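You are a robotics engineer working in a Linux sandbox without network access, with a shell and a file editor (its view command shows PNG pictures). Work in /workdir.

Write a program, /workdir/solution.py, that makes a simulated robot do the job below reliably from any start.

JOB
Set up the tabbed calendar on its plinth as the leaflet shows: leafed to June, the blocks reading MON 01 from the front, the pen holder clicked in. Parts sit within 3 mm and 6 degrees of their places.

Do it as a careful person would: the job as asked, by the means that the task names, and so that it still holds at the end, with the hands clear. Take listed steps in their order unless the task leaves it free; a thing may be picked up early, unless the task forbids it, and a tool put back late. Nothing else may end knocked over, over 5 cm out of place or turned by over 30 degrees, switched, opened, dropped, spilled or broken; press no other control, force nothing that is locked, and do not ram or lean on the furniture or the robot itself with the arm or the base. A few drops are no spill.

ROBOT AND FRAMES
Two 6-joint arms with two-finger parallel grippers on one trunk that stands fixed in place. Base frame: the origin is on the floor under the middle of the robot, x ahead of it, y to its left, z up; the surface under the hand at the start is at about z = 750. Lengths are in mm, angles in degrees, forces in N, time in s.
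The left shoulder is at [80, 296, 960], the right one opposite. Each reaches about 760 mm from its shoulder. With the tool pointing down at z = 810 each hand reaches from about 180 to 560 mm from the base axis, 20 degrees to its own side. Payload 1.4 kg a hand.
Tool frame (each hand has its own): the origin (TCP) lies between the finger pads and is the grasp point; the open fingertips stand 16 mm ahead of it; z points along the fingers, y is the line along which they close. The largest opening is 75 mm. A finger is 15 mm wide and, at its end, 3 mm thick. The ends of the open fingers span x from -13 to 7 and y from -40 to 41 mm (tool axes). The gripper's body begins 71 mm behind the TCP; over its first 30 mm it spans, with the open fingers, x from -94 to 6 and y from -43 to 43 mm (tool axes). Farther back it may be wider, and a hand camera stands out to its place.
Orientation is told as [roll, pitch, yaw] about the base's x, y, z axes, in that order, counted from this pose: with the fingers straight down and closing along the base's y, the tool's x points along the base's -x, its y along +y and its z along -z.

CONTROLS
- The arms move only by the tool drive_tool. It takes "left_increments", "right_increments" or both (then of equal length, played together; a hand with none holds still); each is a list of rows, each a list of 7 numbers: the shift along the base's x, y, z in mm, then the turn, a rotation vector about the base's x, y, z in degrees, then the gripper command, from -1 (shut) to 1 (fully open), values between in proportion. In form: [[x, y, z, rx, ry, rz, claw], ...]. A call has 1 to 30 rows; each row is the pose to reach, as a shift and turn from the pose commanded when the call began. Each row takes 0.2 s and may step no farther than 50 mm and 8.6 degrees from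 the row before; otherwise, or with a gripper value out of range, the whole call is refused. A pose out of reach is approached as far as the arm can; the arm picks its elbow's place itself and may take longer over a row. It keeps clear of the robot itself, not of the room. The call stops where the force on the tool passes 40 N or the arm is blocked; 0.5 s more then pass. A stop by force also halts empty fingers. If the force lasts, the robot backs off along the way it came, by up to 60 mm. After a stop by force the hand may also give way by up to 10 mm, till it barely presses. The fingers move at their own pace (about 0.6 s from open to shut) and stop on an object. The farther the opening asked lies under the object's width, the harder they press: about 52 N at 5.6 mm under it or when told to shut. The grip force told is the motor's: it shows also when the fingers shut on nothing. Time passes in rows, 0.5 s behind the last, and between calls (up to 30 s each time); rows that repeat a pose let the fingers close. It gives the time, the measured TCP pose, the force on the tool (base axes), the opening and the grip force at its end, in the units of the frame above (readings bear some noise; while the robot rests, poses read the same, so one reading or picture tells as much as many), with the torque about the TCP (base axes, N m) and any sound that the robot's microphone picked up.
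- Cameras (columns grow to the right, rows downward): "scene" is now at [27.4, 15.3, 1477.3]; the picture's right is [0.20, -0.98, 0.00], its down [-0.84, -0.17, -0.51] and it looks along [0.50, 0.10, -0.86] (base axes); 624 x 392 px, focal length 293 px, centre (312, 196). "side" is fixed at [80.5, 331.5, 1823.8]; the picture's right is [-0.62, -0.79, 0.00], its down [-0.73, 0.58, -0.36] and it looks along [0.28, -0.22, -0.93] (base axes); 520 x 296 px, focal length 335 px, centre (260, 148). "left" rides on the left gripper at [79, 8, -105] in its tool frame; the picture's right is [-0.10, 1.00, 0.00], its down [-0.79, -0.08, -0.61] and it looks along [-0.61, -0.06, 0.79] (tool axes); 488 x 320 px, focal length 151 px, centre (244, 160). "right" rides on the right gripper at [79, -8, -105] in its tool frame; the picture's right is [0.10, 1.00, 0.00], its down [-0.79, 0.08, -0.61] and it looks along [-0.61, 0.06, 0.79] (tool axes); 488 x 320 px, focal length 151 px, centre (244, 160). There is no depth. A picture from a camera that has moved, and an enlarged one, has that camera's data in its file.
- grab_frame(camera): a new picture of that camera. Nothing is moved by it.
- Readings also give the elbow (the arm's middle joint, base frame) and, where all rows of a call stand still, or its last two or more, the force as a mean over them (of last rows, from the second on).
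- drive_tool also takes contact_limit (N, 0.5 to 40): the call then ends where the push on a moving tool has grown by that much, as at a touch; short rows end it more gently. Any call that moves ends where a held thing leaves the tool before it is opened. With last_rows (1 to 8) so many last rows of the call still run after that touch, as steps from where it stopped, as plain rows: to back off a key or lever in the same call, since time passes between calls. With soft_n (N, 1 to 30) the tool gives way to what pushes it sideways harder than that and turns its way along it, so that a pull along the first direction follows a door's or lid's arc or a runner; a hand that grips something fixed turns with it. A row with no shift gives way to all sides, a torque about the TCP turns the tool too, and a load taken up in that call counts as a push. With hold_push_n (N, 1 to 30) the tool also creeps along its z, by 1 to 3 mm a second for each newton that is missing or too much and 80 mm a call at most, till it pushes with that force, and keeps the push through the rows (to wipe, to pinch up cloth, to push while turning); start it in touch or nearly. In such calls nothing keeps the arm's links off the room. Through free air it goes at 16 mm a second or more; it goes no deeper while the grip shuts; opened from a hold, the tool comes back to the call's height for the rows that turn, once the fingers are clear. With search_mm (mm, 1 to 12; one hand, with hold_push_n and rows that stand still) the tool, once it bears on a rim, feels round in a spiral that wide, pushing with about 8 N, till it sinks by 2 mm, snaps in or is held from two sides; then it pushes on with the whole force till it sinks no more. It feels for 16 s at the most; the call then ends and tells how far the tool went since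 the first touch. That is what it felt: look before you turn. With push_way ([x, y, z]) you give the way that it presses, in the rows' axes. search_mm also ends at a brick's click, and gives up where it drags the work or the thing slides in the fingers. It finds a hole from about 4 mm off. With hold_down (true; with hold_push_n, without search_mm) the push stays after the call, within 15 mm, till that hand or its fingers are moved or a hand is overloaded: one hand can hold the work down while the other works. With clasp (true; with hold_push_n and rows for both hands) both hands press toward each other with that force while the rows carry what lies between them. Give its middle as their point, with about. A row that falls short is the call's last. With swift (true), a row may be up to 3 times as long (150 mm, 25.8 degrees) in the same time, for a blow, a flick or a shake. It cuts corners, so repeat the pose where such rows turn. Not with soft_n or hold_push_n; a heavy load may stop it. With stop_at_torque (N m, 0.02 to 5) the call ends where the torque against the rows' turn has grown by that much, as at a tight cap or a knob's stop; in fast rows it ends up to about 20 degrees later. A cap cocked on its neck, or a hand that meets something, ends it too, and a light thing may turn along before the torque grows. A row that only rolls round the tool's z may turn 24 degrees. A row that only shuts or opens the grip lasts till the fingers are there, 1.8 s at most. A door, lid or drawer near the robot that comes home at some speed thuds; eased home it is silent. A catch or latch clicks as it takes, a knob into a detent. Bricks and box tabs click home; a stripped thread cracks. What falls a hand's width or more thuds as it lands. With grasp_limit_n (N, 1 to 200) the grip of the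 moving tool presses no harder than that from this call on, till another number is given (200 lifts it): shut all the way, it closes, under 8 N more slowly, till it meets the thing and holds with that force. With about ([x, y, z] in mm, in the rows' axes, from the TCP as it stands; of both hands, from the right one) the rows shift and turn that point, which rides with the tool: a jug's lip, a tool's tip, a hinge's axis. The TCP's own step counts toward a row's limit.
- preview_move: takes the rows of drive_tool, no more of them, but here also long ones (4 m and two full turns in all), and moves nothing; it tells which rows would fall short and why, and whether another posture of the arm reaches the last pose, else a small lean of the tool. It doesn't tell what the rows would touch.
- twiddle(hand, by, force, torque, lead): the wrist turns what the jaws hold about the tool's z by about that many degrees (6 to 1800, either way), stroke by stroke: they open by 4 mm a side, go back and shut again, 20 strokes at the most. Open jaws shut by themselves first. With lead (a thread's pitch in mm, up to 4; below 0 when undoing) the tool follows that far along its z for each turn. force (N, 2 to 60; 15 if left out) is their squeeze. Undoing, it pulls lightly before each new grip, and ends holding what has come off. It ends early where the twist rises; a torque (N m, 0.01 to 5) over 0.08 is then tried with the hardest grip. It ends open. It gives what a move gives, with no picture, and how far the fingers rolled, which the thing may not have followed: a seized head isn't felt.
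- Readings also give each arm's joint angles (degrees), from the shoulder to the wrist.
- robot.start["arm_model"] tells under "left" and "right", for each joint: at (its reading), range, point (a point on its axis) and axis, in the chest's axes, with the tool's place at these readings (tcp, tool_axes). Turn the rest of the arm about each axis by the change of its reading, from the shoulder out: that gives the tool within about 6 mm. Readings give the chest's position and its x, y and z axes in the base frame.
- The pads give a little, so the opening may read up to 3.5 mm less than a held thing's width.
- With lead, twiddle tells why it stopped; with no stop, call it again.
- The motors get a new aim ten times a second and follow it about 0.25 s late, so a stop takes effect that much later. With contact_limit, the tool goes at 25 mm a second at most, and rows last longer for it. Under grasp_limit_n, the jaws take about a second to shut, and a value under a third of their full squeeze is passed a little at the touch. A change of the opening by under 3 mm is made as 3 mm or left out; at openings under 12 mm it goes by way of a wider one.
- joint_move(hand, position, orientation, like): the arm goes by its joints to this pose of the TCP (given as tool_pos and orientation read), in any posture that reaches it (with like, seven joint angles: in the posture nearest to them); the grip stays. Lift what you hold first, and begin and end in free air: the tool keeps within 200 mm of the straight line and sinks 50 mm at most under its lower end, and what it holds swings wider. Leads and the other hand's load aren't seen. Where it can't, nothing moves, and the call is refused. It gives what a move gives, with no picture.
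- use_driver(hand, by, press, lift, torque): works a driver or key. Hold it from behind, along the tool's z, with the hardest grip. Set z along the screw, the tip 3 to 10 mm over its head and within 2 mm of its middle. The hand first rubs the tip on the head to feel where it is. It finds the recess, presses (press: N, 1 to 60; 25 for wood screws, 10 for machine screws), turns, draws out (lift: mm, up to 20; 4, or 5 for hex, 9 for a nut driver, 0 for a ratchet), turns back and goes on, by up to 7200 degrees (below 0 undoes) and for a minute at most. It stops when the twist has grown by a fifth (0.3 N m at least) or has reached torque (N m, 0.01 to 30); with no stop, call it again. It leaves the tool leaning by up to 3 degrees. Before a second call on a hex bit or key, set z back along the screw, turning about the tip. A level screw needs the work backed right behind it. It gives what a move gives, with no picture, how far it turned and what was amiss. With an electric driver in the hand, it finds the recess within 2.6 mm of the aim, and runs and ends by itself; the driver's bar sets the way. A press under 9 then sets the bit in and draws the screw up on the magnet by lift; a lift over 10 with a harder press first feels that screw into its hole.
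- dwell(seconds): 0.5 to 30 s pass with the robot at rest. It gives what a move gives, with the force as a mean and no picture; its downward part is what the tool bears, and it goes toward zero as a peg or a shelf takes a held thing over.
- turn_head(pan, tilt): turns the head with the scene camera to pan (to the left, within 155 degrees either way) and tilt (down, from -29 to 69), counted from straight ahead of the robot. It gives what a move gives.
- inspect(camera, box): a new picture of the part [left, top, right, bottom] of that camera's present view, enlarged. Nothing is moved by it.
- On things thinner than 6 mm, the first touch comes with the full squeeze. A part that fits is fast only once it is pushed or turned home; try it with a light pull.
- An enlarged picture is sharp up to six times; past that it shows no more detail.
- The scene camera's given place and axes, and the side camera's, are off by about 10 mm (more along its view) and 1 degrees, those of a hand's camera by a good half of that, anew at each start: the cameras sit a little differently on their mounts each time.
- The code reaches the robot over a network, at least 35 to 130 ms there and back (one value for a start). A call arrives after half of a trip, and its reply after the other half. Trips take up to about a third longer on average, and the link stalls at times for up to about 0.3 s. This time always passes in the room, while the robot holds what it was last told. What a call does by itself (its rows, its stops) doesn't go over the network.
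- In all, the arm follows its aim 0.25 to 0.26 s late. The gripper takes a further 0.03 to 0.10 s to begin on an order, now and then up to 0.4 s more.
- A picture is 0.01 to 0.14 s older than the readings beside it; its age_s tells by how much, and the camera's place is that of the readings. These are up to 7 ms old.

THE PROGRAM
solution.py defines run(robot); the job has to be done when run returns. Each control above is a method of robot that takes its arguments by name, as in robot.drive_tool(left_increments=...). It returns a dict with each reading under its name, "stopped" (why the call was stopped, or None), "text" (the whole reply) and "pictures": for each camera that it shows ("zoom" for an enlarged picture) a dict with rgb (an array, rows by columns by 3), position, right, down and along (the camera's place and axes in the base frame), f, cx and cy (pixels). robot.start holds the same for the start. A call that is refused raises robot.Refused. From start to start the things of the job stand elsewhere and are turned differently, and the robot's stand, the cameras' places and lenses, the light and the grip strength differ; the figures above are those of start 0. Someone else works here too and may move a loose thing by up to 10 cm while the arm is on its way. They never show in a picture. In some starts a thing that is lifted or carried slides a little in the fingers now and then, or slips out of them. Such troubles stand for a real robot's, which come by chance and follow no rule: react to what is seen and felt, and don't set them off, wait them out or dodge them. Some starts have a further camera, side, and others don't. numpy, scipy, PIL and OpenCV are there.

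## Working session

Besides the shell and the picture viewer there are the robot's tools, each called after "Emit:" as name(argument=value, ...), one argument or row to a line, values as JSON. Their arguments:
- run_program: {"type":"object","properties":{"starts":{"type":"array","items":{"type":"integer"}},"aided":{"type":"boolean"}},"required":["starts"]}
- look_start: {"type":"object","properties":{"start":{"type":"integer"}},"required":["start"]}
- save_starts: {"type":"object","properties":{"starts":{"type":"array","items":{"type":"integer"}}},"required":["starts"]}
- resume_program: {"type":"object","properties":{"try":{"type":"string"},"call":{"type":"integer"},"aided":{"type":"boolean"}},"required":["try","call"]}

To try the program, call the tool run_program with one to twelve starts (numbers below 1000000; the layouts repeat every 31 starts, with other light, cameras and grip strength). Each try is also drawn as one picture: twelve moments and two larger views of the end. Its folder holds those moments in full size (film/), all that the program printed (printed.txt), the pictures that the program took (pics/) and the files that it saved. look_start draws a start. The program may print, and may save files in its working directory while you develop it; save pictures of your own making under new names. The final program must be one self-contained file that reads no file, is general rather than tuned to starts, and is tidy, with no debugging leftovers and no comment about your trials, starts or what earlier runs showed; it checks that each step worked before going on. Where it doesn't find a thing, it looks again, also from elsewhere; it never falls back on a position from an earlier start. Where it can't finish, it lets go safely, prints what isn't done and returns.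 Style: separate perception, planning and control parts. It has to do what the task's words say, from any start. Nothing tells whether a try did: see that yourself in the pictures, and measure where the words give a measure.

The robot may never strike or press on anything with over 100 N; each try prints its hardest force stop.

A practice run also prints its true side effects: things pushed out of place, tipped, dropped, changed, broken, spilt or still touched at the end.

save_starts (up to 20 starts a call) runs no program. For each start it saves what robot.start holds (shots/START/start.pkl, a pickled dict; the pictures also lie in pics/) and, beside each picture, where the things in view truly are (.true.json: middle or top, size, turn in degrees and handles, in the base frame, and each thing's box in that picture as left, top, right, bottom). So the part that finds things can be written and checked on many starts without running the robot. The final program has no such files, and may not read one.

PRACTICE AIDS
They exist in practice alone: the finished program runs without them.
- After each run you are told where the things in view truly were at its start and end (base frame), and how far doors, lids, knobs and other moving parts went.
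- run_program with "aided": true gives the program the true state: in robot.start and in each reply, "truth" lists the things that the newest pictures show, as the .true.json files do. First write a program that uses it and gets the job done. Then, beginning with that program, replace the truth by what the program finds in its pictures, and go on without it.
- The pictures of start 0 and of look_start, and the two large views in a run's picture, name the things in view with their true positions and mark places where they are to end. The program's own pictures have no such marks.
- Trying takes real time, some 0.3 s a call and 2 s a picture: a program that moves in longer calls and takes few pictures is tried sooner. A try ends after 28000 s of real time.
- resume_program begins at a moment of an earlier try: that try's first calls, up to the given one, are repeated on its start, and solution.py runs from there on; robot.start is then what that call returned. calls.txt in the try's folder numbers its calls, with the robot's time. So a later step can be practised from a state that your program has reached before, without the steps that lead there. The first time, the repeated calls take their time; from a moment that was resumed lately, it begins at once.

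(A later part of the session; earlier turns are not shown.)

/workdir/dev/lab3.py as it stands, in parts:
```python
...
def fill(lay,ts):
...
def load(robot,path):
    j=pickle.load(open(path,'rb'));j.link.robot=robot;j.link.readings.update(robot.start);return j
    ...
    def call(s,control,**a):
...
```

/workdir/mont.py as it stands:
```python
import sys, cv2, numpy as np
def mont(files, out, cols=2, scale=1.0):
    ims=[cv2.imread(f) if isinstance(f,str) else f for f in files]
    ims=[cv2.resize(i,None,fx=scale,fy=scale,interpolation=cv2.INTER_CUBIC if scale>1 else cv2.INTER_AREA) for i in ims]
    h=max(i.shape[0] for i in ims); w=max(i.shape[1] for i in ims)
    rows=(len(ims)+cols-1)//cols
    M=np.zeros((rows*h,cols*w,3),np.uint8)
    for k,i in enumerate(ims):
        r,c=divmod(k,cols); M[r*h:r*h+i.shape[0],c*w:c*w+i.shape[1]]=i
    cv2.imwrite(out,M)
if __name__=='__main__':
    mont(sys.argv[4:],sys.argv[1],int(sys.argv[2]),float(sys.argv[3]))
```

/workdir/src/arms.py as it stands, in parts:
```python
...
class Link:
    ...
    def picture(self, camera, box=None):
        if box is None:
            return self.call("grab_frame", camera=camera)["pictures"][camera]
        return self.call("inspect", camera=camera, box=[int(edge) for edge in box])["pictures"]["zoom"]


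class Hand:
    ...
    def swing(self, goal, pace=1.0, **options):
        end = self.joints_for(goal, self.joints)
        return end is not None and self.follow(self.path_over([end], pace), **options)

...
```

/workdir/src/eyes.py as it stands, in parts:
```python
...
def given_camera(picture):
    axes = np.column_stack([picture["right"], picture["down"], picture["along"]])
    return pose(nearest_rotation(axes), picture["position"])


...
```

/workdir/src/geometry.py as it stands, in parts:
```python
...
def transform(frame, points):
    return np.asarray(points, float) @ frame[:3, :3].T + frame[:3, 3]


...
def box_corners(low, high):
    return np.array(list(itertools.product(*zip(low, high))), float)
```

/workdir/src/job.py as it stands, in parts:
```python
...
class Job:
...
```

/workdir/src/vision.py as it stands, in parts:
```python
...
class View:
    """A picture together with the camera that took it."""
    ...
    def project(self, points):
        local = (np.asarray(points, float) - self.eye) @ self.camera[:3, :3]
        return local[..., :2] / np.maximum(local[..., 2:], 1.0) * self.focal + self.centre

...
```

```bash
cd /workdir && ls shots runs | tr '\n' ' ' && ls runs/034_start13 | head -50 && python3 mont.py /tmp/a.png 3 1 shots/{0,2,3,5,11,12}/pics/000_scene.png
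```

```text
runs: 002_start0 003_start0 004_start0 005_start0 006_start0 007_start0 008_start0 009_start0 009_start15 009_start4 010_start1 010_start6 011_start1 011_start6 012_start1 013_start1 014_start1 015_start1 016_start1 016_start7 017_start1 018_start1 019_start1 020_start1 021_start1 022_start1 023_start12 023_start2 024_start12 025_start12 025_start15 026_start0 027_start12 027_start3 028_start12 029_start12 029_start3 030_start12 030_start3 031_start12 032_start12 033_start12 034_start12 034_start13 034_start3 035_start0 035_start15 036_start13 037_start13  shots: 0 1 10 11 12 13 14 15 16 17 18 19 2 3 4 5 6 7 8 9 calibrated.pkl
calls.txt
dbg_001_survey.png
dbg_002_aided_survey.png
dbg_003_tile.png
dbg_004_tile.png
dbg_005_tile.png
dbg_006_aided_survey.png
dbg_007_holder.png
dbg_008_weekday.png
dbg_009_white.png
dbg_010_red.png
dbg_011_measure_mount.png
dbg_012_calibrate.png
dbg_013_calibrate.png
dbg_014_calibrate.png
dbg_015_calibrate.png
dbg_016_calibrate.png
dbg_017_measure_mount.png
dbg_018_calibrate.png
dbg_019_calibrate.png
dbg_020_calibrate.png
dbg_021_calibrate.png
dbg_022_calibrate.png
dbg_023_calibrate.png
dbg_024_lift_calendar.png
dbg_025_lift_calendar.png
dbg_026_take_by_rings.png
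dbg_027_take_by_rings.png
dbg_028_watch_calendar.png
dbg_029_watch_calendar.png
dbg_030_watch_calendar.png
dbg_031_watch_calendar.png
dbg_032_watch_calendar.png
dbg_033_watch_calendar.png
dbg_034_watch_calendar.png
dbg_035_watch_calendar.png
dbg_036_shown_month.png
dbg_037_shown_month.png
dbg_038_turn_leaf.png
dbg_039_shown_month.png
dbg_040_shown_month.png
dbg_041_turn_leaf.png
dbg_042_shown_month.png
dbg_043_shown_month.png
dbg_044_turn_leaf.png
dbg_045_shown_month.png
dbg_046_shown_month.png
dbg_047_turn_leaf.png
dbg_048_shown_month.png
```

View /tmp/a.png

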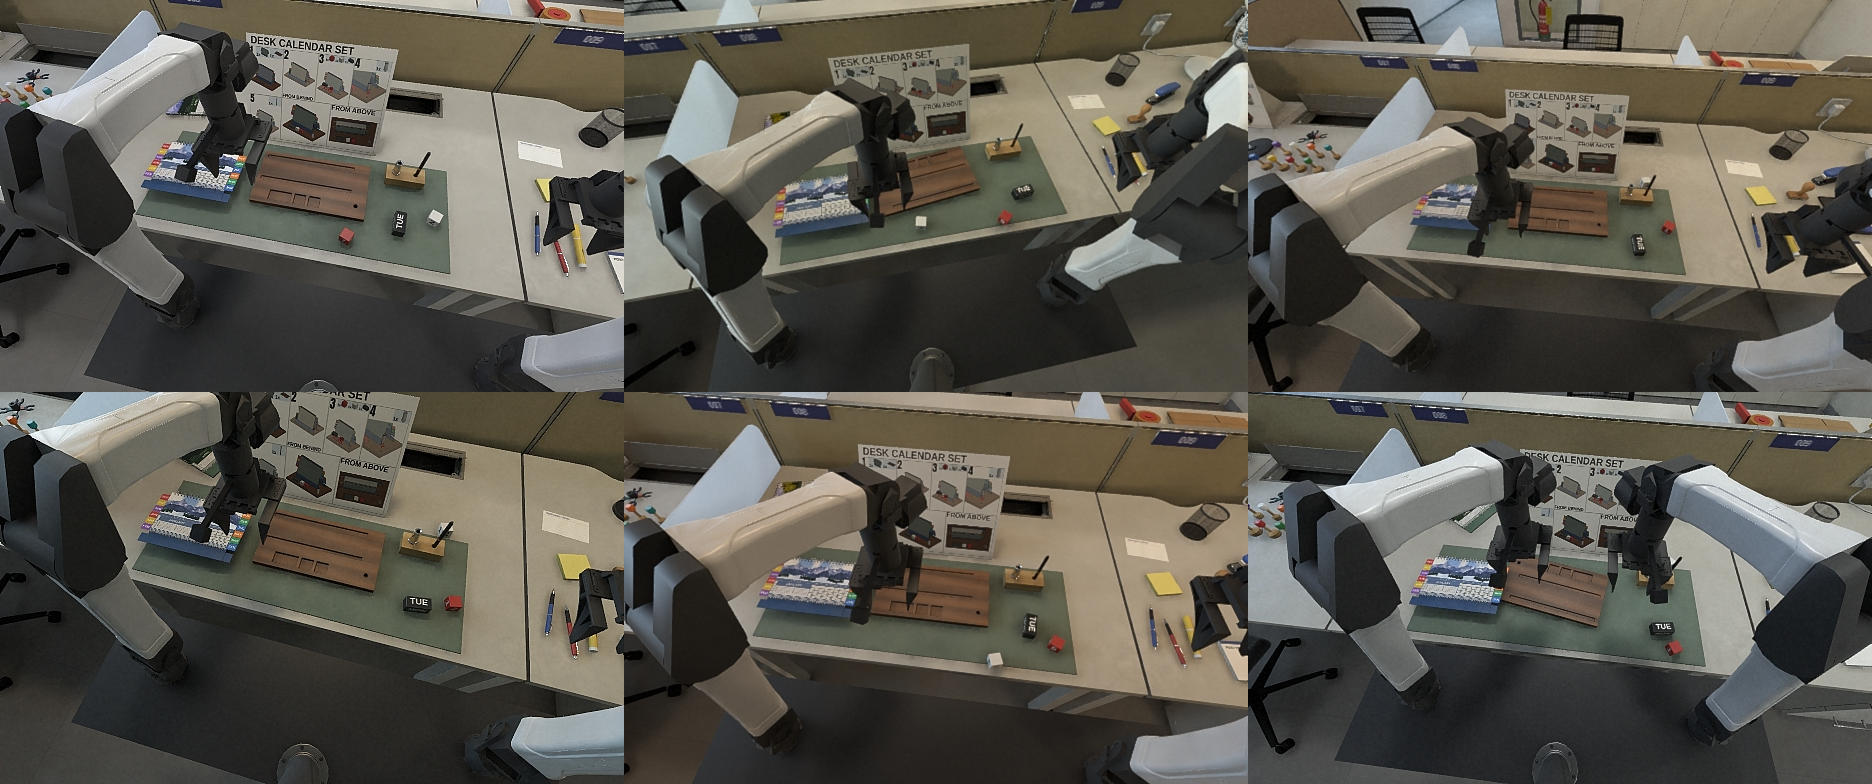

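```bash
cd /workdir && cp solution.py dev/driver_blocks.py && ./py - <<'E'
import pickle,glob
for f in sorted(glob.glob('runs/034_start13/view_00[1-9].pkl')):
    d=pickle.load(open(f,'rb'));print(d['rgb'].shape,round(d['f']),round(d['cx']),round(d['cy']))
for n in range(20):
    s=pickle.load(open(f'shots/{n}/start.pkl','rb'));p=s['pictures']['scene'];print(n,s['head pan, tilt'],round(p['f']),p['rgb'].shape[:2],s['left_tool_pos'],s['right_tool_pos'],'side' in s['pictures'])
E
cat > solution.py <<'E'
import sys; sys.path.insert(0,'/workdir/dev')
from lab3 import *
def run(robot):
    j=Job(robot);L=j.link
    for a in j.arms: a.hand.swing(a.rest)
    r=L.call('turn_head',pan=4,tilt=56)
    whole=L.picture('scene');truth=L.readings['truth'];v=View(whole,given_camera(whole))
    fill(j.layout,truth)
    px=v.project(transform(j.layout['pad'],np.r_[box_corners([-490,-230,0],[500,230,0]),[[300,100,160]]]));lo=np.maximum(px.min(0),0).astype(int);hi=np.minimum(px.max(0),v.size)
    w,h=(v.size/5).astype(int);tiles=[]
    for x in range(lo[0],int(hi[0]),w):
        for y in range(lo[1],int(hi[1]),h):
            x0,y0=min(x,v.size[0]-w),min(y,v.size[1]-h);tiles.append(([x0,y0,x0+w,y0+h],L.picture('scene',[x0,y0,x0+w,y0+h])))
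    L.readings.pop('pictures')
    pickle.dump(dict(whole=whole,tiles=tiles,truth=truth,start=dict(robot.start),readings=L.readings,keys=list(r)),open('mosaic.pkl','wb'))
E
```

```text
(392, 624, 3) 291 312 196
(392, 624, 3) 1076 223 178
(392, 624, 3) 722 571 124
(392, 624, 3) 731 266 136
(392, 624, 3) 741 -28 148
(392, 624, 3) 1240 762 111
(392, 624, 3) 1746 -318 331
(392, 624, 3) 1481 -365 82
(392, 624, 3) 1653 -506 199
0 [11.7, 59.4] 293 (392, 624) [310.6, 244.5, 1000.2] [296.5, -408.5, 974.6] True
1 [4.6, 56.7] 306 (392, 624) [306.0, 133.0, 977.0] [261.8, -461.5, 976.5] True
2 [-9.5, 61.2] 264 (392, 624) [271.9, 33.9, 977.9] [218.8, -496.7, 1008.8] True
3 [5.3, 54.4] 248 (392, 624) [297.6, 155.5, 975.2] [261.6, -468.3, 974.7] True
4 [-3.5, 59.2] 314 (392, 624) [316.0, 111.3, 975.7] [236.7, -495.3, 974.8] True
5 [15.8, 65.7] 312 (392, 624) [326.1, 221.5, 975.4] [274.9, -441.6, 973.9] True
6 [9.6, 53.2] 299 (392, 624) [305.3, 132.7, 1007.0] [261.9, -468.1, 1000.8] True
7 [3.1, 54.6] 244 (392, 624) [247.0, 119.9, 1027.2] [278.9, -447.2, 995.5] True
8 [-9.7, 59.4] 277 (392, 624) [266.5, 64.7, 976.3] [219.8, -507.1, 975.8] True
9 [13.8, 54.6] 278 (392, 624) [310.2, 119.7, 975.9] [253.5, -475.8, 1023.3] True
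10 [12.5, 68.8] 280 (392, 624) [260.7, 461.7, 999.1] [265.9, -463.9, 1023.4] True
11 [7.0, 58.3] 283 (392, 624) [306.6, 132.7, 975.9] [267.6, -455.1, 1024.2] True
12 [6.1, 61.9] 250 (392, 624) [311.1, 117.8, 977.2] [308.5, -123.3, 976.8] True
13 [-3.5, 60.4] 291 (392, 624) [269.8, 48.6, 976.3] [202.3, -519.6, 1002.1] True
14 [20.0, 49.8] 253 (392, 624) [337.2, 203.8, 976.5] [285.0, -428.5, 973.7] True
15 [1.3, 57.9] 300 (392, 624) [316.7, 109.4, 977.2] [240.6, -489.4, 1023.2] True
16 [16.1, 57.9] 315 (392, 624) [329.6, 216.3, 976.8] [279.9, -443.4, 973.6] True
17 [-2.9, 58.3] 304 (392, 624) [263.2, 75.8, 976.6] [238.6, -489.6, 973.5] True
18 [4.1, 61.0] 240 (392, 624) [288.3, 422.7, 998.5] [231.1, -500.9, 1004.8] True
19 [-5.5, 58.4] 318 (392, 624) [270.6, 46.1, 976.5] [211.4, -514.0, 997.1] True
```

Emit:
run_program(
  starts=[31,33,34,36,39,42,43,45,46,48,49,50],
  aided=true,
)

```text
start 31: the program ran to its end; ended at 7 s after 16 calls; force stops 0; side effects: none; picture: runs/038_start31/film.png
truly, at the start (base frame, mm): calendar plinth middle [469.0, 116.0, 764.0], turned -90.0 degrees; date cube middle [420.0, -233.0, 770.0], turned 65.0 degrees; tabbed calendar middle [438.0, 453.0, 794.0], turned -90.0 degrees; weekday block middle [387.0, -141.0, 770.0], turned -3.0 degrees; date cube middle [323.0, -6.0, 770.0], turned -24.0 degrees; desk pen middle [540.0, -177.0, 827.0], turned -90.0 degrees; pen holder middle [541.0, -119.0, 807.0], turned -90.0 degrees; desk pad middle [441.0, 153.0, 752.0], turned -90.0 degrees; back board middle [426.0, 453.0, 792.0], turned to -0.0 degrees (shut 0.0, open 28.0); pen middle [440.0, -510.0, 755.0], turned -10.0 degrees; tabbed january leaf middle [446.0, 451.0, 798.0], turned to -0.0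 degrees (shut 0.0, open 329.0); tabbed march leaf middle [447.0, 451.0, 798.0], turned to -0.0 degrees (shut 0.0, open 329.0); tabbed may leaf middle [447.0, 451.0, 797.0], turned to -0.0 degrees (shut 0.0, open 329.0); tabbed july leaf middle [447.0, 451.0, 797.0], turned to -0.0 degrees (shut 0.0, open 329.0); pen middle [400.0, -555.0, 755.0], turned 5.0 degrees; tabbed september leaf middle [448.0, 451.0, 796.0], turned to -0.0 degrees (shut 0.0, open 329.0)
truly, at the end (base frame, mm): calendar plinth middle [469.0, 116.0, 764.0], turned -90.0 degrees; date cube middle [420.0, -233.0, 770.0], turned 65.0 degrees; tabbed calendar middle [438.0, 453.0, 794.0], turned -90.0 degrees; weekday block middle [387.0, -141.0, 770.0], turned -3.0 degrees; date cube middle [323.0, -6.0, 770.0], turned -24.0 degrees; desk pen middle [540.0, -177.0, 827.0], turned -90.0 degrees; pen holder middle [541.0, -119.0, 807.0], turned -90.0 degrees; back board middle [426.0, 453.0, 792.0], turned to -0.0 degrees (shut 0.0, open 28.0); tabbed february leaf middle [446.0, 455.0, 798.0], turned to -0.0 degrees (shut 0.0, open 329.0); tabbed january leaf middle [446.0, 451.0, 798.0], turned to -0.0 degrees (shut 0.0, open 329.0); tabbed april leaf middle [447.0, 455.0, 798.0], turned to -0.0 degrees (shut 0.0, open 329.0); tabbed march leaf middle [447.0, 451.0, 798.0], turned to -0.0 degrees (shut 0.0, open 329.0); tabbed june leaf middle [447.0, 455.0, 797.0], turned to -0.0 degrees (shut 0.0, open 329.0); tabbed may leaf middle [447.0, 451.0, 797.0], turned to -0.0 degrees (shut 0.0, open 329.0); tabbed august leaf middle [447.0, 455.0, 797.0], turned to -0.0 degrees (shut 0.0, open 329.0); tabbed july leaf middle [447.0, 451.0, 797.0], turned to -0.0 degrees (shut 0.0, open 329.0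)
truly, parts that move: back board turns from 0 (shut) to 28 (open) degrees: -0 at the start, -0 to -0 on the way, -0 at the end; tabbed january leaf turns from 0 (shut) to 329 (open) degrees: -0 at the start, -0 to -0 on the way, -0 at the end; tabbed march leaf turns from 0 (shut) to 329 (open) degrees: -0 at the start, -0 to -0 on the way, -0 at the end; tabbed may leaf turns from 0 (shut) to 329 (open) degrees: -0 at the start, -0 to -0 on the way, -0 at the end; tabbed july leaf turns from 0 (shut) to 329 (open) degrees: -0 at the start, -0 to -0 on the way, -0 at the end; tabbed september leaf turns from 0 (shut) to 329 (open) degrees: -0 at the start, -0 to -0 on the way, -0 at the end; tabbed february leaf turns from 0 (shut) to 329 (open) degrees: -0 at the start, -0 to -0 on the way, -0 at the end; tabbed april leaf turns from 0 (shut) to 329 (open) degrees: -0 at the start, -0 to -0 on the way, -0 at the end

start 33: the program ran to its end; ended at 6 s after 16 calls; force stops 0; side effects: none; picture: runs/038_start33/film.png
truly, at the start (base frame, mm): calendar plinth middle [470.0, -62.0, 764.0], turned 98.0 degrees; date cube middle [318.0, -32.0, 770.0], turned -13.0 degrees; tabbed calendar middle [426.0, 247.0, 794.0], turned -90.0 degrees; weekday block middle [365.0, -364.0, 770.0], turned -82.0 degrees; date cube middle [289.0, -281.0, 770.0], turned 43.0 degrees; desk pen middle [534.0, -383.0, 827.0], turned -90.0 degrees; pen holder middle [535.0, -325.0, 807.0], turned -90.0 degrees; back board middle [415.0, 246.0, 792.0], turned to -0.0 degrees (shut 0.0, open 28.0); tabbed january leaf middle [435.0, 245.0, 798.0], turned to -0.0 degrees (shut 0.0, open 329.0); tabbed march leaf middle [435.0, 245.0, 798.0], turned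 to -0.0 degrees (shut 0.0, open 329.0); tabbed may leaf middle [436.0, 245.0, 797.0], turned to -0.0 degrees (shut 0.0, open 329.0); tabbed july leaf middle [436.0, 245.0, 797.0], turned to -0.0 degrees (shut 0.0, open 329.0); tabbed september leaf middle [436.0, 245.0, 796.0], turned to -0.0 degrees (shut 0.0, open 329.0); tabbed february leaf middle [435.0, 249.0, 798.0], turned to -0.0 degrees (shut 0.0, open 329.0); tabbed november leaf middle [437.0, 245.0, 796.0], turned to -0.0 degrees (shut 0.0, open 329.0); tabbed april leaf middle [435.0, 249.0, 798.0], turned to -0.0 degrees (shut 0.0, open 329.0)
truly, at the end (base frame, mm): calendar plinth middle [470.0, -62.0, 764.0], turned 98.0 degrees; date cube middle [318.0, -32.0, 770.0], turned -13.0 degrees; tabbed calendar middle [426.0, 247.0, 794.0], turned -90.0 degrees; weekday block middle [365.0, -364.0, 770.0], turned -82.0 degrees; date cube middle [289.0, -281.0, 770.0], turned 43.0 degrees; desk pen middle [534.0, -383.0, 827.0], turned -90.0 degrees; pen holder middle [535.0, -325.0, 807.0], turned -90.0 degrees; back board middle [415.0, 246.0, 792.0], turned to -0.0 degrees (shut 0.0, open 28.0); tabbed february leaf middle [435.0, 249.0, 798.0], turned to -0.0 degrees (shut 0.0, open 329.0); tabbed april leaf middle [435.0, 249.0, 798.0], turned to -0.0 degrees (shut 0.0, open 329.0); tabbed june leaf middle [436.0, 249.0, 797.0], turned to -0.0 degrees (shut 0.0, open 329.0); tabbed august leaf middle [436.0, 249.0, 797.0], turned to -0.0 degrees (shut 0.0, open 329.0); tabbed october leaf middle [436.0, 249.0, 796.0], turned to -0.0 degrees (shut 0.0, open 329.0); tabbed december leaf middle [437.0, 249.0, 796.0], turned to -0.0 degrees (shut 0.0, open 329.0); tabbed january leaf middle [435.0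, 245.0, 798.0], turned to -0.0 degrees (shut 0.0, open 329.0); tabbed march leaf middle [435.0, 245.0, 798.0], turned to -0.0 degrees (shut 0.0, open 329.0)
truly, parts that move: back board turns from 0 (shut) to 28 (open) degrees: -0 at the start, -0 to -0 on the way, -0 at the end; tabbed january leaf turns from 0 (shut) to 329 (open) degrees: -0 at the start, -0 to -0 on the way, -0 at the end; tabbed march leaf turns from 0 (shut) to 329 (open) degrees: -0 at the start, -0 to -0 on the way, -0 at the end; tabbed may leaf turns from 0 (shut) to 329 (open) degrees: -0 at the start, -0 to -0 on the way, -0 at the end; tabbed july leaf turns from 0 (shut) to 329 (open) degrees: -0 at the start, -0 to -0 on the way, -0 at the end; tabbed september leaf turns from 0 (shut) to 329 (open) degrees: -0 at the start, -0 to -0 on the way, -0 at the end; tabbed february leaf turns from 0 (shut) to 329 (open) degrees: -0 at the start, -0 to -0 on the way, -0 at the end; tabbed november leaf turns from 0 (shut) to 329 (open) degrees: -0 at the start, -0 to -0 on the way, -0 at the end

start 34: the program ran to its end; ended at 6 s after 16 calls; force stops 0; side effects: none; picture: runs/038_start34/film.png
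truly, at the start (base frame, mm): calendar plinth middle [510.0, 42.0, 764.0], turned -90.0 degrees; date cube middle [654.0, -266.0, 768.0], turned 10.0 degrees; tabbed calendar middle [480.0, 379.0, 794.0], turned -90.0 degrees; weekday block middle [396.0, -213.0, 770.0], turned -174.0 degrees; date cube middle [467.0, -317.0, 770.0], turned -122.0 degrees; desk pen middle [579.0, -251.0, 827.0], turned -90.0 degrees; pen holder middle [580.0, -193.0, 807.0], turned -90.0 degrees; desk pad middle [482.0, 79.0, 752.0], turned -90.0 degrees; back board middle [468.0, 379.0, 792.0], turned to -0.0 degrees (shut 0.0, open 28.0); tabbed january leaf middle [488.0, 377.0, 798.0], turned to -0.0 degrees (shut 0.0, open 329.0); tabbed march leaf middle [489.0, 377.0, 798.0], turned to -0.0 degrees (shut 0.0, open 329.0); tabbed may leaf middle [489.0, 377.0, 797.0], turned to -0.0 degrees (shut 0.0, open 329.0); tabbed july leaf middle [489.0, 377.0, 797.0], turned to -0.0 degrees (shut 0.0, open 329.0); tabbed september leaf middle [490.0, 377.0, 796.0], turned to -0.0 degrees (shut 0.0, open 329.0); tabbed november leaf middle [490.0, 377.0, 796.0], turned to -0.0 degrees (shut 0.0, open 329.0); tabbed february leaf middle [488.0, 381.0, 798.0], turned to -0.0 degrees (shut 0.0, open 329.0)
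truly, at the end (base frame, mm): calendar plinth middle [510.0, 42.0, 764.0], turned -90.0 degrees; date cube middle [654.0, -266.0, 768.0], turned 10.0 degrees; tabbed calendar middle [480.0, 379.0, 794.0], turned -90.0 degrees; weekday block middle [396.0, -213.0, 770.0], turned -174.0 degrees; date cube middle [467.0, -317.0, 770.0], turned -122.0 degrees; desk pen middle [579.0, -251.0, 827.0], turned -90.0 degrees; pen holder middle [580.0, -193.0, 807.0], turned -90.0 degrees; back board middle [468.0, 379.0, 792.0], turned to -0.0 degrees (shut 0.0, open 28.0); tabbed february leaf middle [488.0, 381.0, 798.0], turned to -0.0 degrees (shut 0.0, open 329.0); tabbed april leaf middle [489.0, 381.0, 798.0], turned to -0.0 degrees (shut 0.0, open 329.0); tabbed june leaf middle [489.0, 381.0, 797.0], turned to -0.0 degrees (shut 0.0, open 329.0); tabbed january leaf middle [488.0, 377.0, 798.0], turned to -0.0 degrees (shut 0.0, open 329.0); tabbed august leaf middle [489.0, 381.0, 797.0], turned to -0.0 degrees (shut 0.0, open 329.0); tabbed march leaf middle [489.0, 377.0, 798.0], turned to -0.0 degrees (shut 0.0, open 329.0); tabbed october leaf middle [490.0, 381.0, 796.0], turned to -0.0 degrees (shut 0.0, open 329.0); tabbed may leaf middle [489.0, 377.0, 797.0], turned to -0.0 degrees (shut 0.0, open 329.0)
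truly, parts that move: back board turns from 0 (shut) to 28 (open) degrees: -0 at the start, -0 to -0 on the way, -0 at the end; tabbed january leaf turns from 0 (shut) to 329 (open) degrees: -0 at the start, -0 to -0 on the way, -0 at the end; tabbed march leaf turns from 0 (shut) to 329 (open) degrees: -0 at the start, -0 to -0 on the way, -0 at the end; tabbed may leaf turns from 0 (shut) to 329 (open) degrees: -0 at the start, -0 to -0 on the way, -0 at the end; tabbed july leaf turns from 0 (shut) to 329 (open) degrees: -0 at the start, -0 to -0 on the way, -0 at the end; tabbed september leaf turns from 0 (shut) to 329 (open) degrees: -0 at the start, -0 to -0 on the way, -0 at the end; tabbed november leaf turns from 0 (shut) to 329 (open) degrees: -0 at the start, -0 to -0 on the way, -0 at the end; tabbed february leaf turns from 0 (shut) to 329 (open) degrees: -0 at the start, -0 to -0 on the way, -0 at the end

start 36: the program ran to its end; ended at 6 s after 16 calls; force stops 0; side effects: none; picture: runs/038_start36/film.png
truly, at the start (base frame, mm): calendar plinth middle [462.0, 94.0, 764.0], turned -90.0 degrees; date cube middle [609.0, -228.0, 768.0], turned 103.0 degrees; tabbed calendar middle [431.0, 432.0, 794.0], turned -90.0 degrees; weekday block middle [363.0, -178.0, 770.0], turned -82.0 degrees; date cube middle [390.0, -264.0, 770.0], turned -168.0 degrees; desk pen middle [532.0, -199.0, 827.0], turned -90.0 degrees; pen holder middle [533.0, -141.0, 807.0], turned -90.0 degrees; desk pad middle [435.0, 132.0, 752.0], turned -90.0 degrees; pen middle [400.0, -555.0, 755.0], turned 5.0 degrees; pen middle [440.0, -510.0, 755.0], turned -10.0 degrees; highlighter middle [420.0, -605.0, 759.0], turned -4.0 degrees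; back board middle [420.0, 432.0, 792.0], turned to -0.0 degrees (shut 0.0, open 28.0); tabbed january leaf middle [440.0, 430.0, 798.0], turned to -0.0 degrees (shut 0.0, open 329.0); tabbed march leaf middle [441.0, 430.0, 798.0], turned to -0.0 degrees (shut 0.0, open 329.0); tabbed may leaf middle [441.0, 430.0, 797.0], turned to -0.0 degrees (shut 0.0, open 329.0); tabbed july leaf middle [441.0, 430.0, 797.0], turned to -0.0 degrees (shut 0.0, open 329.0)
truly, at the end (base frame, mm): calendar plinth middle [462.0, 94.0, 764.0], turned -90.0 degrees; date cube middle [609.0, -228.0, 768.0], turned 103.0 degrees; tabbed calendar middle [431.0, 432.0, 794.0], turned -90.0 degrees; weekday block middle [363.0, -178.0, 770.0], turned -82.0 degrees; date cube middle [390.0, -264.0, 770.0], turned -168.0 degrees; desk pen middle [532.0, -199.0, 827.0], turned -90.0 degrees; pen holder middle [533.0, -141.0, 807.0], turned -90.0 degrees; back board middle [420.0, 432.0, 792.0], turned to -0.0 degrees (shut 0.0, open 28.0); tabbed february leaf middle [440.0, 433.0, 798.0], turned to -0.0 degrees (shut 0.0, open 329.0); tabbed april leaf middle [441.0, 433.0, 798.0], turned to -0.0 degrees (shut 0.0, open 329.0); tabbed january leaf middle [440.0, 430.0, 798.0], turned to -0.0 degrees (shut 0.0, open 329.0); tabbed june leaf middle [441.0, 433.0, 797.0], turned to -0.0 degrees (shut 0.0, open 329.0); tabbed march leaf middle [441.0, 430.0, 798.0], turned to -0.0 degrees (shut 0.0, open 329.0); tabbed august leaf middle [441.0, 433.0, 797.0], turned to -0.0 degrees (shut 0.0, open 329.0); tabbed may leaf middle [441.0, 430.0, 797.0], turned to -0.0 degrees (shut 0.0, open 329.0); tabbed october leaf middle [442.0, 433.0, 796.0], turned to -0.0 degrees (shut 0.0, open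 329.0)
truly, parts that move: back board turns from 0 (shut) to 28 (open) degrees: -0 at the start, -0 to -0 on the way, -0 at the end; tabbed january leaf turns from 0 (shut) to 329 (open) degrees: -0 at the start, -0 to -0 on the way, -0 at the end; tabbed march leaf turns from 0 (shut) to 329 (open) degrees: -0 at the start, -0 to -0 on the way, -0 at the end; tabbed may leaf turns from 0 (shut) to 329 (open) degrees: -0 at the start, -0 to -0 on the way, -0 at the end; tabbed july leaf turns from 0 (shut) to 329 (open) degrees: -0 at the start, -0 to -0 on the way, -0 at the end; tabbed february leaf turns from 0 (shut) to 329 (open) degrees: -0 at the start, -0 to -0 on the way, -0 at the end; tabbed april leaf turns from 0 (shut) to 329 (open) degrees: -0 at the start, -0 to -0 on the way, -0 at the end; tabbed june leaf turns from 0 (shut) to 329 (open) degrees: -0 at the start, -0 to -0 on the way, -0 at the end

start 39: the program ran to its end; ended at 7 s after 16 calls; force stops 0; side effects: none; picture: runs/038_start39/film.png
truly, at the start (base frame, mm): calendar plinth middle [455.0, -82.0, 764.0], turned -90.0 degrees; date cube middle [443.0, -450.0, 770.0], turned 46.0 degrees; tabbed calendar middle [423.0, 256.0, 794.0], turned -90.0 degrees; weekday block middle [356.0, -354.0, 770.0], turned -82.0 degrees; date cube middle [296.0, -284.0, 770.0], turned -98.0 degrees; desk pen middle [525.0, -375.0, 827.0], turned -90.0 degrees; pen holder middle [526.0, -317.0, 807.0], turned -90.0 degrees; desk pad middle [427.0, -44.0, 752.0], turned -90.0 degrees; back board middle [412.0, 256.0, 792.0], turned to -0.0 degrees (shut 0.0, open 28.0); tabbed january leaf middle [432.0, 254.0, 798.0], turned to -0.0 degrees (shut 0.0, open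 329.0); tabbed march leaf middle [432.0, 254.0, 798.0], turned to -0.0 degrees (shut 0.0, open 329.0); tabbed may leaf middle [433.0, 254.0, 797.0], turned to -0.0 degrees (shut 0.0, open 329.0); tabbed july leaf middle [433.0, 254.0, 797.0], turned to -0.0 degrees (shut 0.0, open 329.0); tabbed september leaf middle [433.0, 254.0, 796.0], turned to -0.0 degrees (shut 0.0, open 329.0); tabbed november leaf middle [434.0, 254.0, 796.0], turned to -0.0 degrees (shut 0.0, open 329.0); tabbed february leaf middle [432.0, 257.0, 798.0], turned to -0.0 degrees (shut 0.0, open 329.0)
truly, at the end (base frame, mm): calendar plinth middle [455.0, -82.0, 764.0], turned -90.0 degrees; date cube middle [443.0, -450.0, 770.0], turned 46.0 degrees; tabbed calendar middle [423.0, 256.0, 794.0], turned -90.0 degrees; weekday block middle [356.0, -354.0, 770.0], turned -82.0 degrees; date cube middle [296.0, -284.0, 770.0], turned -98.0 degrees; desk pen middle [525.0, -375.0, 827.0], turned -90.0 degrees; pen holder middle [526.0, -317.0, 807.0], turned -90.0 degrees; back board middle [412.0, 256.0, 792.0], turned to -0.0 degrees (shut 0.0, open 28.0); tabbed february leaf middle [432.0, 257.0, 798.0], turned to -0.0 degrees (shut 0.0, open 329.0); tabbed april leaf middle [432.0, 257.0, 798.0], turned to -0.0 degrees (shut 0.0, open 329.0); tabbed june leaf middle [433.0, 257.0, 797.0], turned to -0.0 degrees (shut 0.0, open 329.0); tabbed august leaf middle [433.0, 257.0, 797.0], turned to -0.0 degrees (shut 0.0, open 329.0); tabbed october leaf middle [433.0, 257.0, 796.0], turned to -0.0 degrees (shut 0.0, open 329.0); tabbed january leaf middle [432.0, 254.0, 798.0], turned to -0.0 degrees (shut 0.0, open 329.0); tabbed december leaf middle [434.0, 257.0, 796.0], turned to -0.0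 degrees (shut 0.0, open 329.0); tabbed march leaf middle [432.0, 254.0, 798.0], turned to -0.0 degrees (shut 0.0, open 329.0)
truly, parts that move: back board turns from 0 (shut) to 28 (open) degrees: -0 at the start, -0 to -0 on the way, -0 at the end; tabbed january leaf turns from 0 (shut) to 329 (open) degrees: -0 at the start, -0 to -0 on the way, -0 at the end; tabbed march leaf turns from 0 (shut) to 329 (open) degrees: -0 at the start, -0 to -0 on the way, -0 at the end; tabbed may leaf turns from 0 (shut) to 329 (open) degrees: -0 at the start, -0 to -0 on the way, -0 at the end; tabbed july leaf turns from 0 (shut) to 329 (open) degrees: -0 at the start, -0 to -0 on the way, -0 at the end; tabbed september leaf turns from 0 (shut) to 329 (open) degrees: -0 at the start, -0 to -0 on the way, -0 at the end; tabbed november leaf turns from 0 (shut) to 329 (open) degrees: -0 at the start, -0 to -0 on the way, -0 at the end; tabbed february leaf turns from 0 (shut) to 329 (open) degrees: -0 at the start, -0 to -0 on the way, -0 at the end

start 42: the program ran to its end; ended at 6 s after 10 calls; force stops 0; side effects: none; picture: runs/038_start42/film.png
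truly, at the start (base frame, mm): calendar plinth middle [466.0, 62.0, 764.0], turned -90.0 degrees; date cube middle [283.0, -119.0, 770.0], turned 106.0 degrees; tabbed calendar middle [433.0, 400.0, 794.0], turned -90.0 degrees; weekday block middle [391.0, -213.0, 770.0], turned 173.0 degrees; date cube middle [347.0, -278.0, 770.0], turned 63.0 degrees; desk pen middle [537.0, -230.0, 827.0], turned -90.0 degrees; pen holder middle [538.0, -172.0, 807.0], turned -90.0 degrees; desk pad middle [438.0, 100.0, 752.0], turned -90.0 degrees; back board middle [422.0, 400.0, 792.0], turned to -0.0 degrees (shut 0.0, open 28.0); tabbed january leaf middle [442.0, 398.0, 798.0], turned to -0.0 degrees (shut 0.0, open 329.0); tabbed march leaf middle [443.0, 398.0, 798.0], turned to -0.0 degrees (shut 0.0, open 329.0); tabbed may leaf middle [443.0, 398.0, 797.0], turned to -0.0 degrees (shut 0.0, open 329.0); tabbed july leaf middle [443.0, 398.0, 797.0], turned to -0.0 degrees (shut 0.0, open 329.0); tabbed september leaf middle [444.0, 398.0, 796.0], turned to -0.0 degrees (shut 0.0, open 329.0); tabbed november leaf middle [444.0, 398.0, 796.0], turned to -0.0 degrees (shut 0.0, open 329.0); tabbed february leaf middle [442.0, 402.0, 798.0], turned to -0.0 degrees (shut 0.0, open 329.0)
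truly, at the end (base frame, mm): calendar plinth middle [466.0, 62.0, 764.0], turned -90.0 degrees; date cube middle [283.0, -119.0, 770.0], turned 106.0 degrees; tabbed calendar middle [433.0, 400.0, 794.0], turned -90.0 degrees; weekday block middle [391.0, -213.0, 770.0], turned 173.0 degrees; date cube middle [347.0, -278.0, 770.0], turned 63.0 degrees; desk pen middle [537.0, -230.0, 827.0], turned -90.0 degrees; pen holder middle [538.0, -172.0, 807.0], turned -90.0 degrees; back board middle [422.0, 400.0, 792.0], turned to -0.0 degrees (shut 0.0, open 28.0); tabbed february leaf middle [442.0, 402.0, 798.0], turned to -0.0 degrees (shut 0.0, open 329.0); tabbed april leaf middle [443.0, 402.0, 798.0], turned to -0.0 degrees (shut 0.0, open 329.0); tabbed january leaf middle [442.0, 398.0, 798.0], turned to -0.0 degrees (shut 0.0, open 329.0); tabbed june leaf middle [443.0, 402.0, 797.0], turned to -0.0 degrees (shut 0.0, open 329.0); tabbed march leaf middle [443.0, 398.0, 798.0], turned to -0.0 degrees (shut 0.0, open 329.0); tabbed august leaf middle [443.0, 402.0, 797.0], turned to -0.0 degrees (shut 0.0, open 329.0); tabbed may leaf middle [443.0, 398.0, 797.0], turned to -0.0 degrees (shut 0.0, open 329.0); tabbed october leaf middle [444.0, 402.0, 796.0], turned to -0.0 degrees (shut 0.0, open 329.0)
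truly, parts that move: back board turns from 0 (shut) to 28 (open) degrees: -0 at the start, -0 to -0 on the way, -0 at the end; tabbed january leaf turns from 0 (shut) to 329 (open) degrees: -0 at the start, -0 to -0 on the way, -0 at the end; tabbed march leaf turns from 0 (shut) to 329 (open) degrees: -0 at the start, -0 to -0 on the way, -0 at the end; tabbed may leaf turns from 0 (shut) to 329 (open) degrees: -0 at the start, -0 to -0 on the way, -0 at the end; tabbed july leaf turns from 0 (shut) to 329 (open) degrees: -0 at the start, -0 to -0 on the way, -0 at the end; tabbed september leaf turns from 0 (shut) to 329 (open) degrees: -0 at the start, -0 to -0 on the way, -0 at the end; tabbed november leaf turns from 0 (shut) to 329 (open) degrees: -0 at the start, -0 to -0 on the way, -0 at the end; tabbed february leaf turns from 0 (shut) to 329 (open) degrees: -0 at the start, -0 to -0 on the way, -0 at the end

start 43: the program ran to its end; ended at 8 s after 10 calls; force stops 0; side effects: none; picture: runs/038_start43/film.png
truly, at the start (base frame, mm): calendar plinth middle [409.0, 61.0, 764.0], turned 80.0 degrees; date cube middle [542.0, -315.0, 769.0], turned 128.0 degrees; tabbed calendar middle [377.0, 339.0, 794.0], turned -91.0 degrees; weekday block middle [306.0, -270.0, 770.0], turned -83.0 degrees; date cube middle [252.0, -299.0, 770.0], turned -155.0 degrees; desk pen middle [475.0, -292.0, 827.0], turned -90.0 degrees; pen holder middle [476.0, -234.0, 807.0], turned -91.0 degrees; desk pad middle [379.0, 39.0, 752.0], turned -91.0 degrees; tabbed january leaf middle [386.0, 337.0, 798.0], turned to -0.0 degrees (shut 0.0, open 329.0); tabbed march leaf middle [386.0, 337.0, 798.0], turned to -0.0 degrees (shut 0.0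, open 329.0); drilled block middle [476.0, -262.0, 772.0], turned -91.0 degrees; tabbed may leaf middle [386.0, 337.0, 797.0], turned to -0.0 degrees (shut 0.0, open 329.0); back board middle [366.0, 339.0, 792.0], turned to -0.0 degrees (shut 0.0, open 28.0); tabbed july leaf middle [387.0, 337.0, 797.0], turned to -0.0 degrees (shut 0.0, open 329.0); tabbed september leaf middle [387.0, 337.0, 796.0], turned to -0.0 degrees (shut 0.0, open 329.0); tabbed november leaf middle [387.0, 337.0, 796.0], turned to -0.0 degrees (shut 0.0, open 329.0)
truly, at the end (base frame, mm): calendar plinth middle [409.0, 61.0, 764.0], turned 80.0 degrees; date cube middle [542.0, -315.0, 769.0], turned 128.0 degrees; tabbed calendar middle [377.0, 339.0, 794.0], turned -91.0 degrees; weekday block middle [306.0, -270.0, 770.0], turned -83.0 degrees; date cube middle [252.0, -299.0, 770.0], turned -155.0 degrees; desk pen middle [475.0, -292.0, 827.0], turned -90.0 degrees; pen holder middle [476.0, -234.0, 807.0], turned -91.0 degrees; back board middle [366.0, 339.0, 792.0], turned to -0.0 degrees (shut 0.0, open 28.0); tabbed february leaf middle [386.0, 341.0, 798.0], turned to -0.0 degrees (shut 0.0, open 329.0); tabbed april leaf middle [386.0, 341.0, 798.0], turned to -0.0 degrees (shut 0.0, open 329.0); tabbed june leaf middle [386.0, 341.0, 797.0], turned to -0.0 degrees (shut 0.0, open 329.0); tabbed august leaf middle [387.0, 341.0, 797.0], turned to -0.0 degrees (shut 0.0, open 329.0); tabbed january leaf middle [386.0, 337.0, 798.0], turned to -0.0 degrees (shut 0.0, open 329.0); tabbed october leaf middle [387.0, 341.0, 796.0], turned to -0.0 degrees (shut 0.0, open 329.0); tabbed march leaf middle [386.0, 337.0, 798.0], turned to -0.0 degrees (shut 0.0, open 329.0);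 tabbed december leaf middle [387.0, 341.0, 796.0], turned to -0.0 degrees (shut 0.0, open 329.0)
truly, parts that move: tabbed january leaf turns from 0 (shut) to 329 (open) degrees: -0 at the start, -0 to -0 on the way, -0 at the end; tabbed march leaf turns from 0 (shut) to 329 (open) degrees: -0 at the start, -0 to -0 on the way, -0 at the end; tabbed may leaf turns from 0 (shut) to 329 (open) degrees: -0 at the start, -0 to -0 on the way, -0 at the end; back board turns from 0 (shut) to 28 (open) degrees: -0 at the start, -0 to -0 on the way, -0 at the end; tabbed july leaf turns from 0 (shut) to 329 (open) degrees: -0 at the start, -0 to -0 on the way, -0 at the end; tabbed september leaf turns from 0 (shut) to 329 (open) degrees: -0 at the start, -0 to -0 on the way, -0 at the end; tabbed november leaf turns from 0 (shut) to 329 (open) degrees: -0 at the start, -0 to -0 on the way, -0 at the end; tabbed february leaf turns from 0 (shut) to 329 (open) degrees: -0 at the start, -0 to -0 on the way, -0 at the end

start 45: the program ran to its end; ended at 6 s after 10 calls; force stops 0; side effects: none; picture: runs/038_start45/film.png
truly, at the start (base frame, mm): calendar plinth middle [512.0, 116.0, 764.0], turned -90.0 degrees; date cube middle [352.0, 155.0, 770.0], turned 13.0 degrees; tabbed calendar middle [482.0, 454.0, 794.0], turned -90.0 degrees; weekday block middle [412.0, -156.0, 770.0], turned -82.0 degrees; date cube middle [362.0, -175.0, 770.0], turned 99.0 degrees; desk pen middle [581.0, -177.0, 827.0], turned -90.0 degrees; pen holder middle [582.0, -119.0, 807.0], turned -90.0 degrees; desk pad middle [484.0, 154.0, 752.0], turned -90.0 degrees; pen middle [450.0, -555.0, 755.0], turned 5.0 degrees; pen middle [490.0, -510.0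, 755.0], turned -10.0 degrees; highlighter middle [470.0, -605.0, 759.0], turned -4.0 degrees; back board middle [471.0, 454.0, 792.0], turned to -0.0 degrees (shut 0.0, open 28.0); tabbed january leaf middle [491.0, 452.0, 798.0], turned to -0.0 degrees (shut 0.0, open 329.0); tabbed march leaf middle [491.0, 452.0, 798.0], turned to -0.0 degrees (shut 0.0, open 329.0); tabbed may leaf middle [492.0, 452.0, 797.0], turned to -0.0 degrees (shut 0.0, open 329.0); tabbed july leaf middle [492.0, 452.0, 797.0], turned to -0.0 degrees (shut 0.0, open 329.0)
truly, at the end (base frame, mm): calendar plinth middle [512.0, 116.0, 764.0], turned -90.0 degrees; date cube middle [352.0, 155.0, 770.0], turned 13.0 degrees; tabbed calendar middle [482.0, 454.0, 794.0], turned -90.0 degrees; weekday block middle [412.0, -156.0, 770.0], turned -82.0 degrees; date cube middle [362.0, -175.0, 770.0], turned 99.0 degrees; desk pen middle [581.0, -177.0, 827.0], turned -90.0 degrees; pen holder middle [582.0, -119.0, 807.0], turned -90.0 degrees; back board middle [471.0, 454.0, 792.0], turned to -0.0 degrees (shut 0.0, open 28.0); tabbed february leaf middle [491.0, 456.0, 798.0], turned to -0.0 degrees (shut 0.0, open 329.0); tabbed january leaf middle [491.0, 452.0, 798.0], turned to -0.0 degrees (shut 0.0, open 329.0); tabbed april leaf middle [491.0, 456.0, 798.0], turned to -0.0 degrees (shut 0.0, open 329.0); tabbed march leaf middle [491.0, 452.0, 798.0], turned to -0.0 degrees (shut 0.0, open 329.0); tabbed june leaf middle [492.0, 456.0, 797.0], turned to -0.0 degrees (shut 0.0, open 329.0); tabbed may leaf middle [492.0, 452.0, 797.0], turned to -0.0 degrees (shut 0.0, open 329.0); tabbed august leaf middle [492.0, 456.0, 797.0], turned to -0.0 degrees (shut 0.0, open 329.0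); tabbed july leaf middle [492.0, 452.0, 797.0], turned to -0.0 degrees (shut 0.0, open 329.0)
truly, parts that move: back board turns from 0 (shut) to 28 (open) degrees: -0 at the start, -0 to -0 on the way, -0 at the end; tabbed january leaf turns from 0 (shut) to 329 (open) degrees: -0 at the start, -0 to -0 on the way, -0 at the end; tabbed march leaf turns from 0 (shut) to 329 (open) degrees: -0 at the start, -0 to -0 on the way, -0 at the end; tabbed may leaf turns from 0 (shut) to 329 (open) degrees: -0 at the start, -0 to -0 on the way, -0 at the end; tabbed july leaf turns from 0 (shut) to 329 (open) degrees: -0 at the start, -0 to -0 on the way, -0 at the end; tabbed february leaf turns from 0 (shut) to 329 (open) degrees: -0 at the start, -0 to -0 on the way, -0 at the end; tabbed april leaf turns from 0 (shut) to 329 (open) degrees: -0 at the start, -0 to -0 on the way, -0 at the end; tabbed june leaf turns from 0 (shut) to 329 (open) degrees: -0 at the start, -0 to -0 on the way, -0 at the end

start 46: the program ran to its end; ended at 6 s after 16 calls; force stops 0; side effects: none; picture: runs/038_start46/film.png
truly, at the start (base frame, mm): calendar plinth middle [443.0, -32.0, 764.0], turned -108.0 degrees; date cube middle [348.0, -393.0, 770.0], turned 172.0 degrees; tabbed calendar middle [426.0, 301.0, 794.0], turned -90.0 degrees; weekday block middle [363.0, -309.0, 770.0], turned -82.0 degrees; date cube middle [447.0, -275.0, 770.0], turned 163.0 degrees; desk pen middle [532.0, -328.0, 827.0], turned -90.0 degrees; pen holder middle [533.0, -270.0, 807.0], turned -90.0 degrees; desk pad middle [432.0, 2.0, 752.0], turned -90.0 degrees; back board middle [415.0, 301.0, 792.0], turned to -0.0 degrees (shut 0.0, open 28.0);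 tabbed january leaf middle [435.0, 300.0, 798.0], turned to -0.0 degrees (shut 0.0, open 329.0); tabbed march leaf middle [435.0, 300.0, 798.0], turned to -0.0 degrees (shut 0.0, open 329.0); tabbed may leaf middle [436.0, 300.0, 797.0], turned to -0.0 degrees (shut 0.0, open 329.0); tabbed july leaf middle [436.0, 300.0, 797.0], turned to -0.0 degrees (shut 0.0, open 329.0); tabbed september leaf middle [436.0, 300.0, 796.0], turned to -0.0 degrees (shut 0.0, open 329.0); tabbed november leaf middle [437.0, 300.0, 796.0], turned to -0.0 degrees (shut 0.0, open 329.0); tabbed february leaf middle [435.0, 303.0, 798.0], turned to -0.0 degrees (shut 0.0, open 329.0)
truly, at the end (base frame, mm): calendar plinth middle [443.0, -32.0, 764.0], turned -108.0 degrees; date cube middle [348.0, -393.0, 770.0], turned 172.0 degrees; tabbed calendar middle [426.0, 301.0, 794.0], turned -90.0 degrees; weekday block middle [363.0, -309.0, 770.0], turned -82.0 degrees; date cube middle [447.0, -275.0, 770.0], turned 163.0 degrees; desk pen middle [532.0, -328.0, 827.0], turned -90.0 degrees; pen holder middle [533.0, -270.0, 807.0], turned -90.0 degrees; back board middle [415.0, 301.0, 792.0], turned to -0.0 degrees (shut 0.0, open 28.0); tabbed february leaf middle [435.0, 303.0, 798.0], turned to -0.0 degrees (shut 0.0, open 329.0); tabbed april leaf middle [435.0, 303.0, 798.0], turned to -0.0 degrees (shut 0.0, open 329.0); tabbed june leaf middle [436.0, 303.0, 797.0], turned to -0.0 degrees (shut 0.0, open 329.0); tabbed august leaf middle [436.0, 303.0, 797.0], turned to -0.0 degrees (shut 0.0, open 329.0); tabbed january leaf middle [435.0, 300.0, 798.0], turned to -0.0 degrees (shut 0.0, open 329.0); tabbed october leaf middle [436.0, 303.0, 796.0], turned to -0.0 degrees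 (shut 0.0, open 329.0); tabbed march leaf middle [435.0, 300.0, 798.0], turned to -0.0 degrees (shut 0.0, open 329.0); tabbed december leaf middle [437.0, 303.0, 796.0], turned to -0.0 degrees (shut 0.0, open 329.0)
truly, parts that move: back board turns from 0 (shut) to 28 (open) degrees: -0 at the start, -0 to -0 on the way, -0 at the end; tabbed january leaf turns from 0 (shut) to 329 (open) degrees: -0 at the start, -0 to -0 on the way, -0 at the end; tabbed march leaf turns from 0 (shut) to 329 (open) degrees: -0 at the start, -0 to -0 on the way, -0 at the end; tabbed may leaf turns from 0 (shut) to 329 (open) degrees: -0 at the start, -0 to -0 on the way, -0 at the end; tabbed july leaf turns from 0 (shut) to 329 (open) degrees: -0 at the start, -0 to -0 on the way, -0 at the end; tabbed september leaf turns from 0 (shut) to 329 (open) degrees: -0 at the start, -0 to -0 on the way, -0 at the end; tabbed november leaf turns from 0 (shut) to 329 (open) degrees: -0 at the start, -0 to -0 on the way, -0 at the end; tabbed february leaf turns from 0 (shut) to 329 (open) degrees: -0 at the start, -0 to -0 on the way, -0 at the end

start 48: the program ran to its end; ended at 7 s after 16 calls; force stops 0; side effects: none; picture: runs/038_start48/film.png
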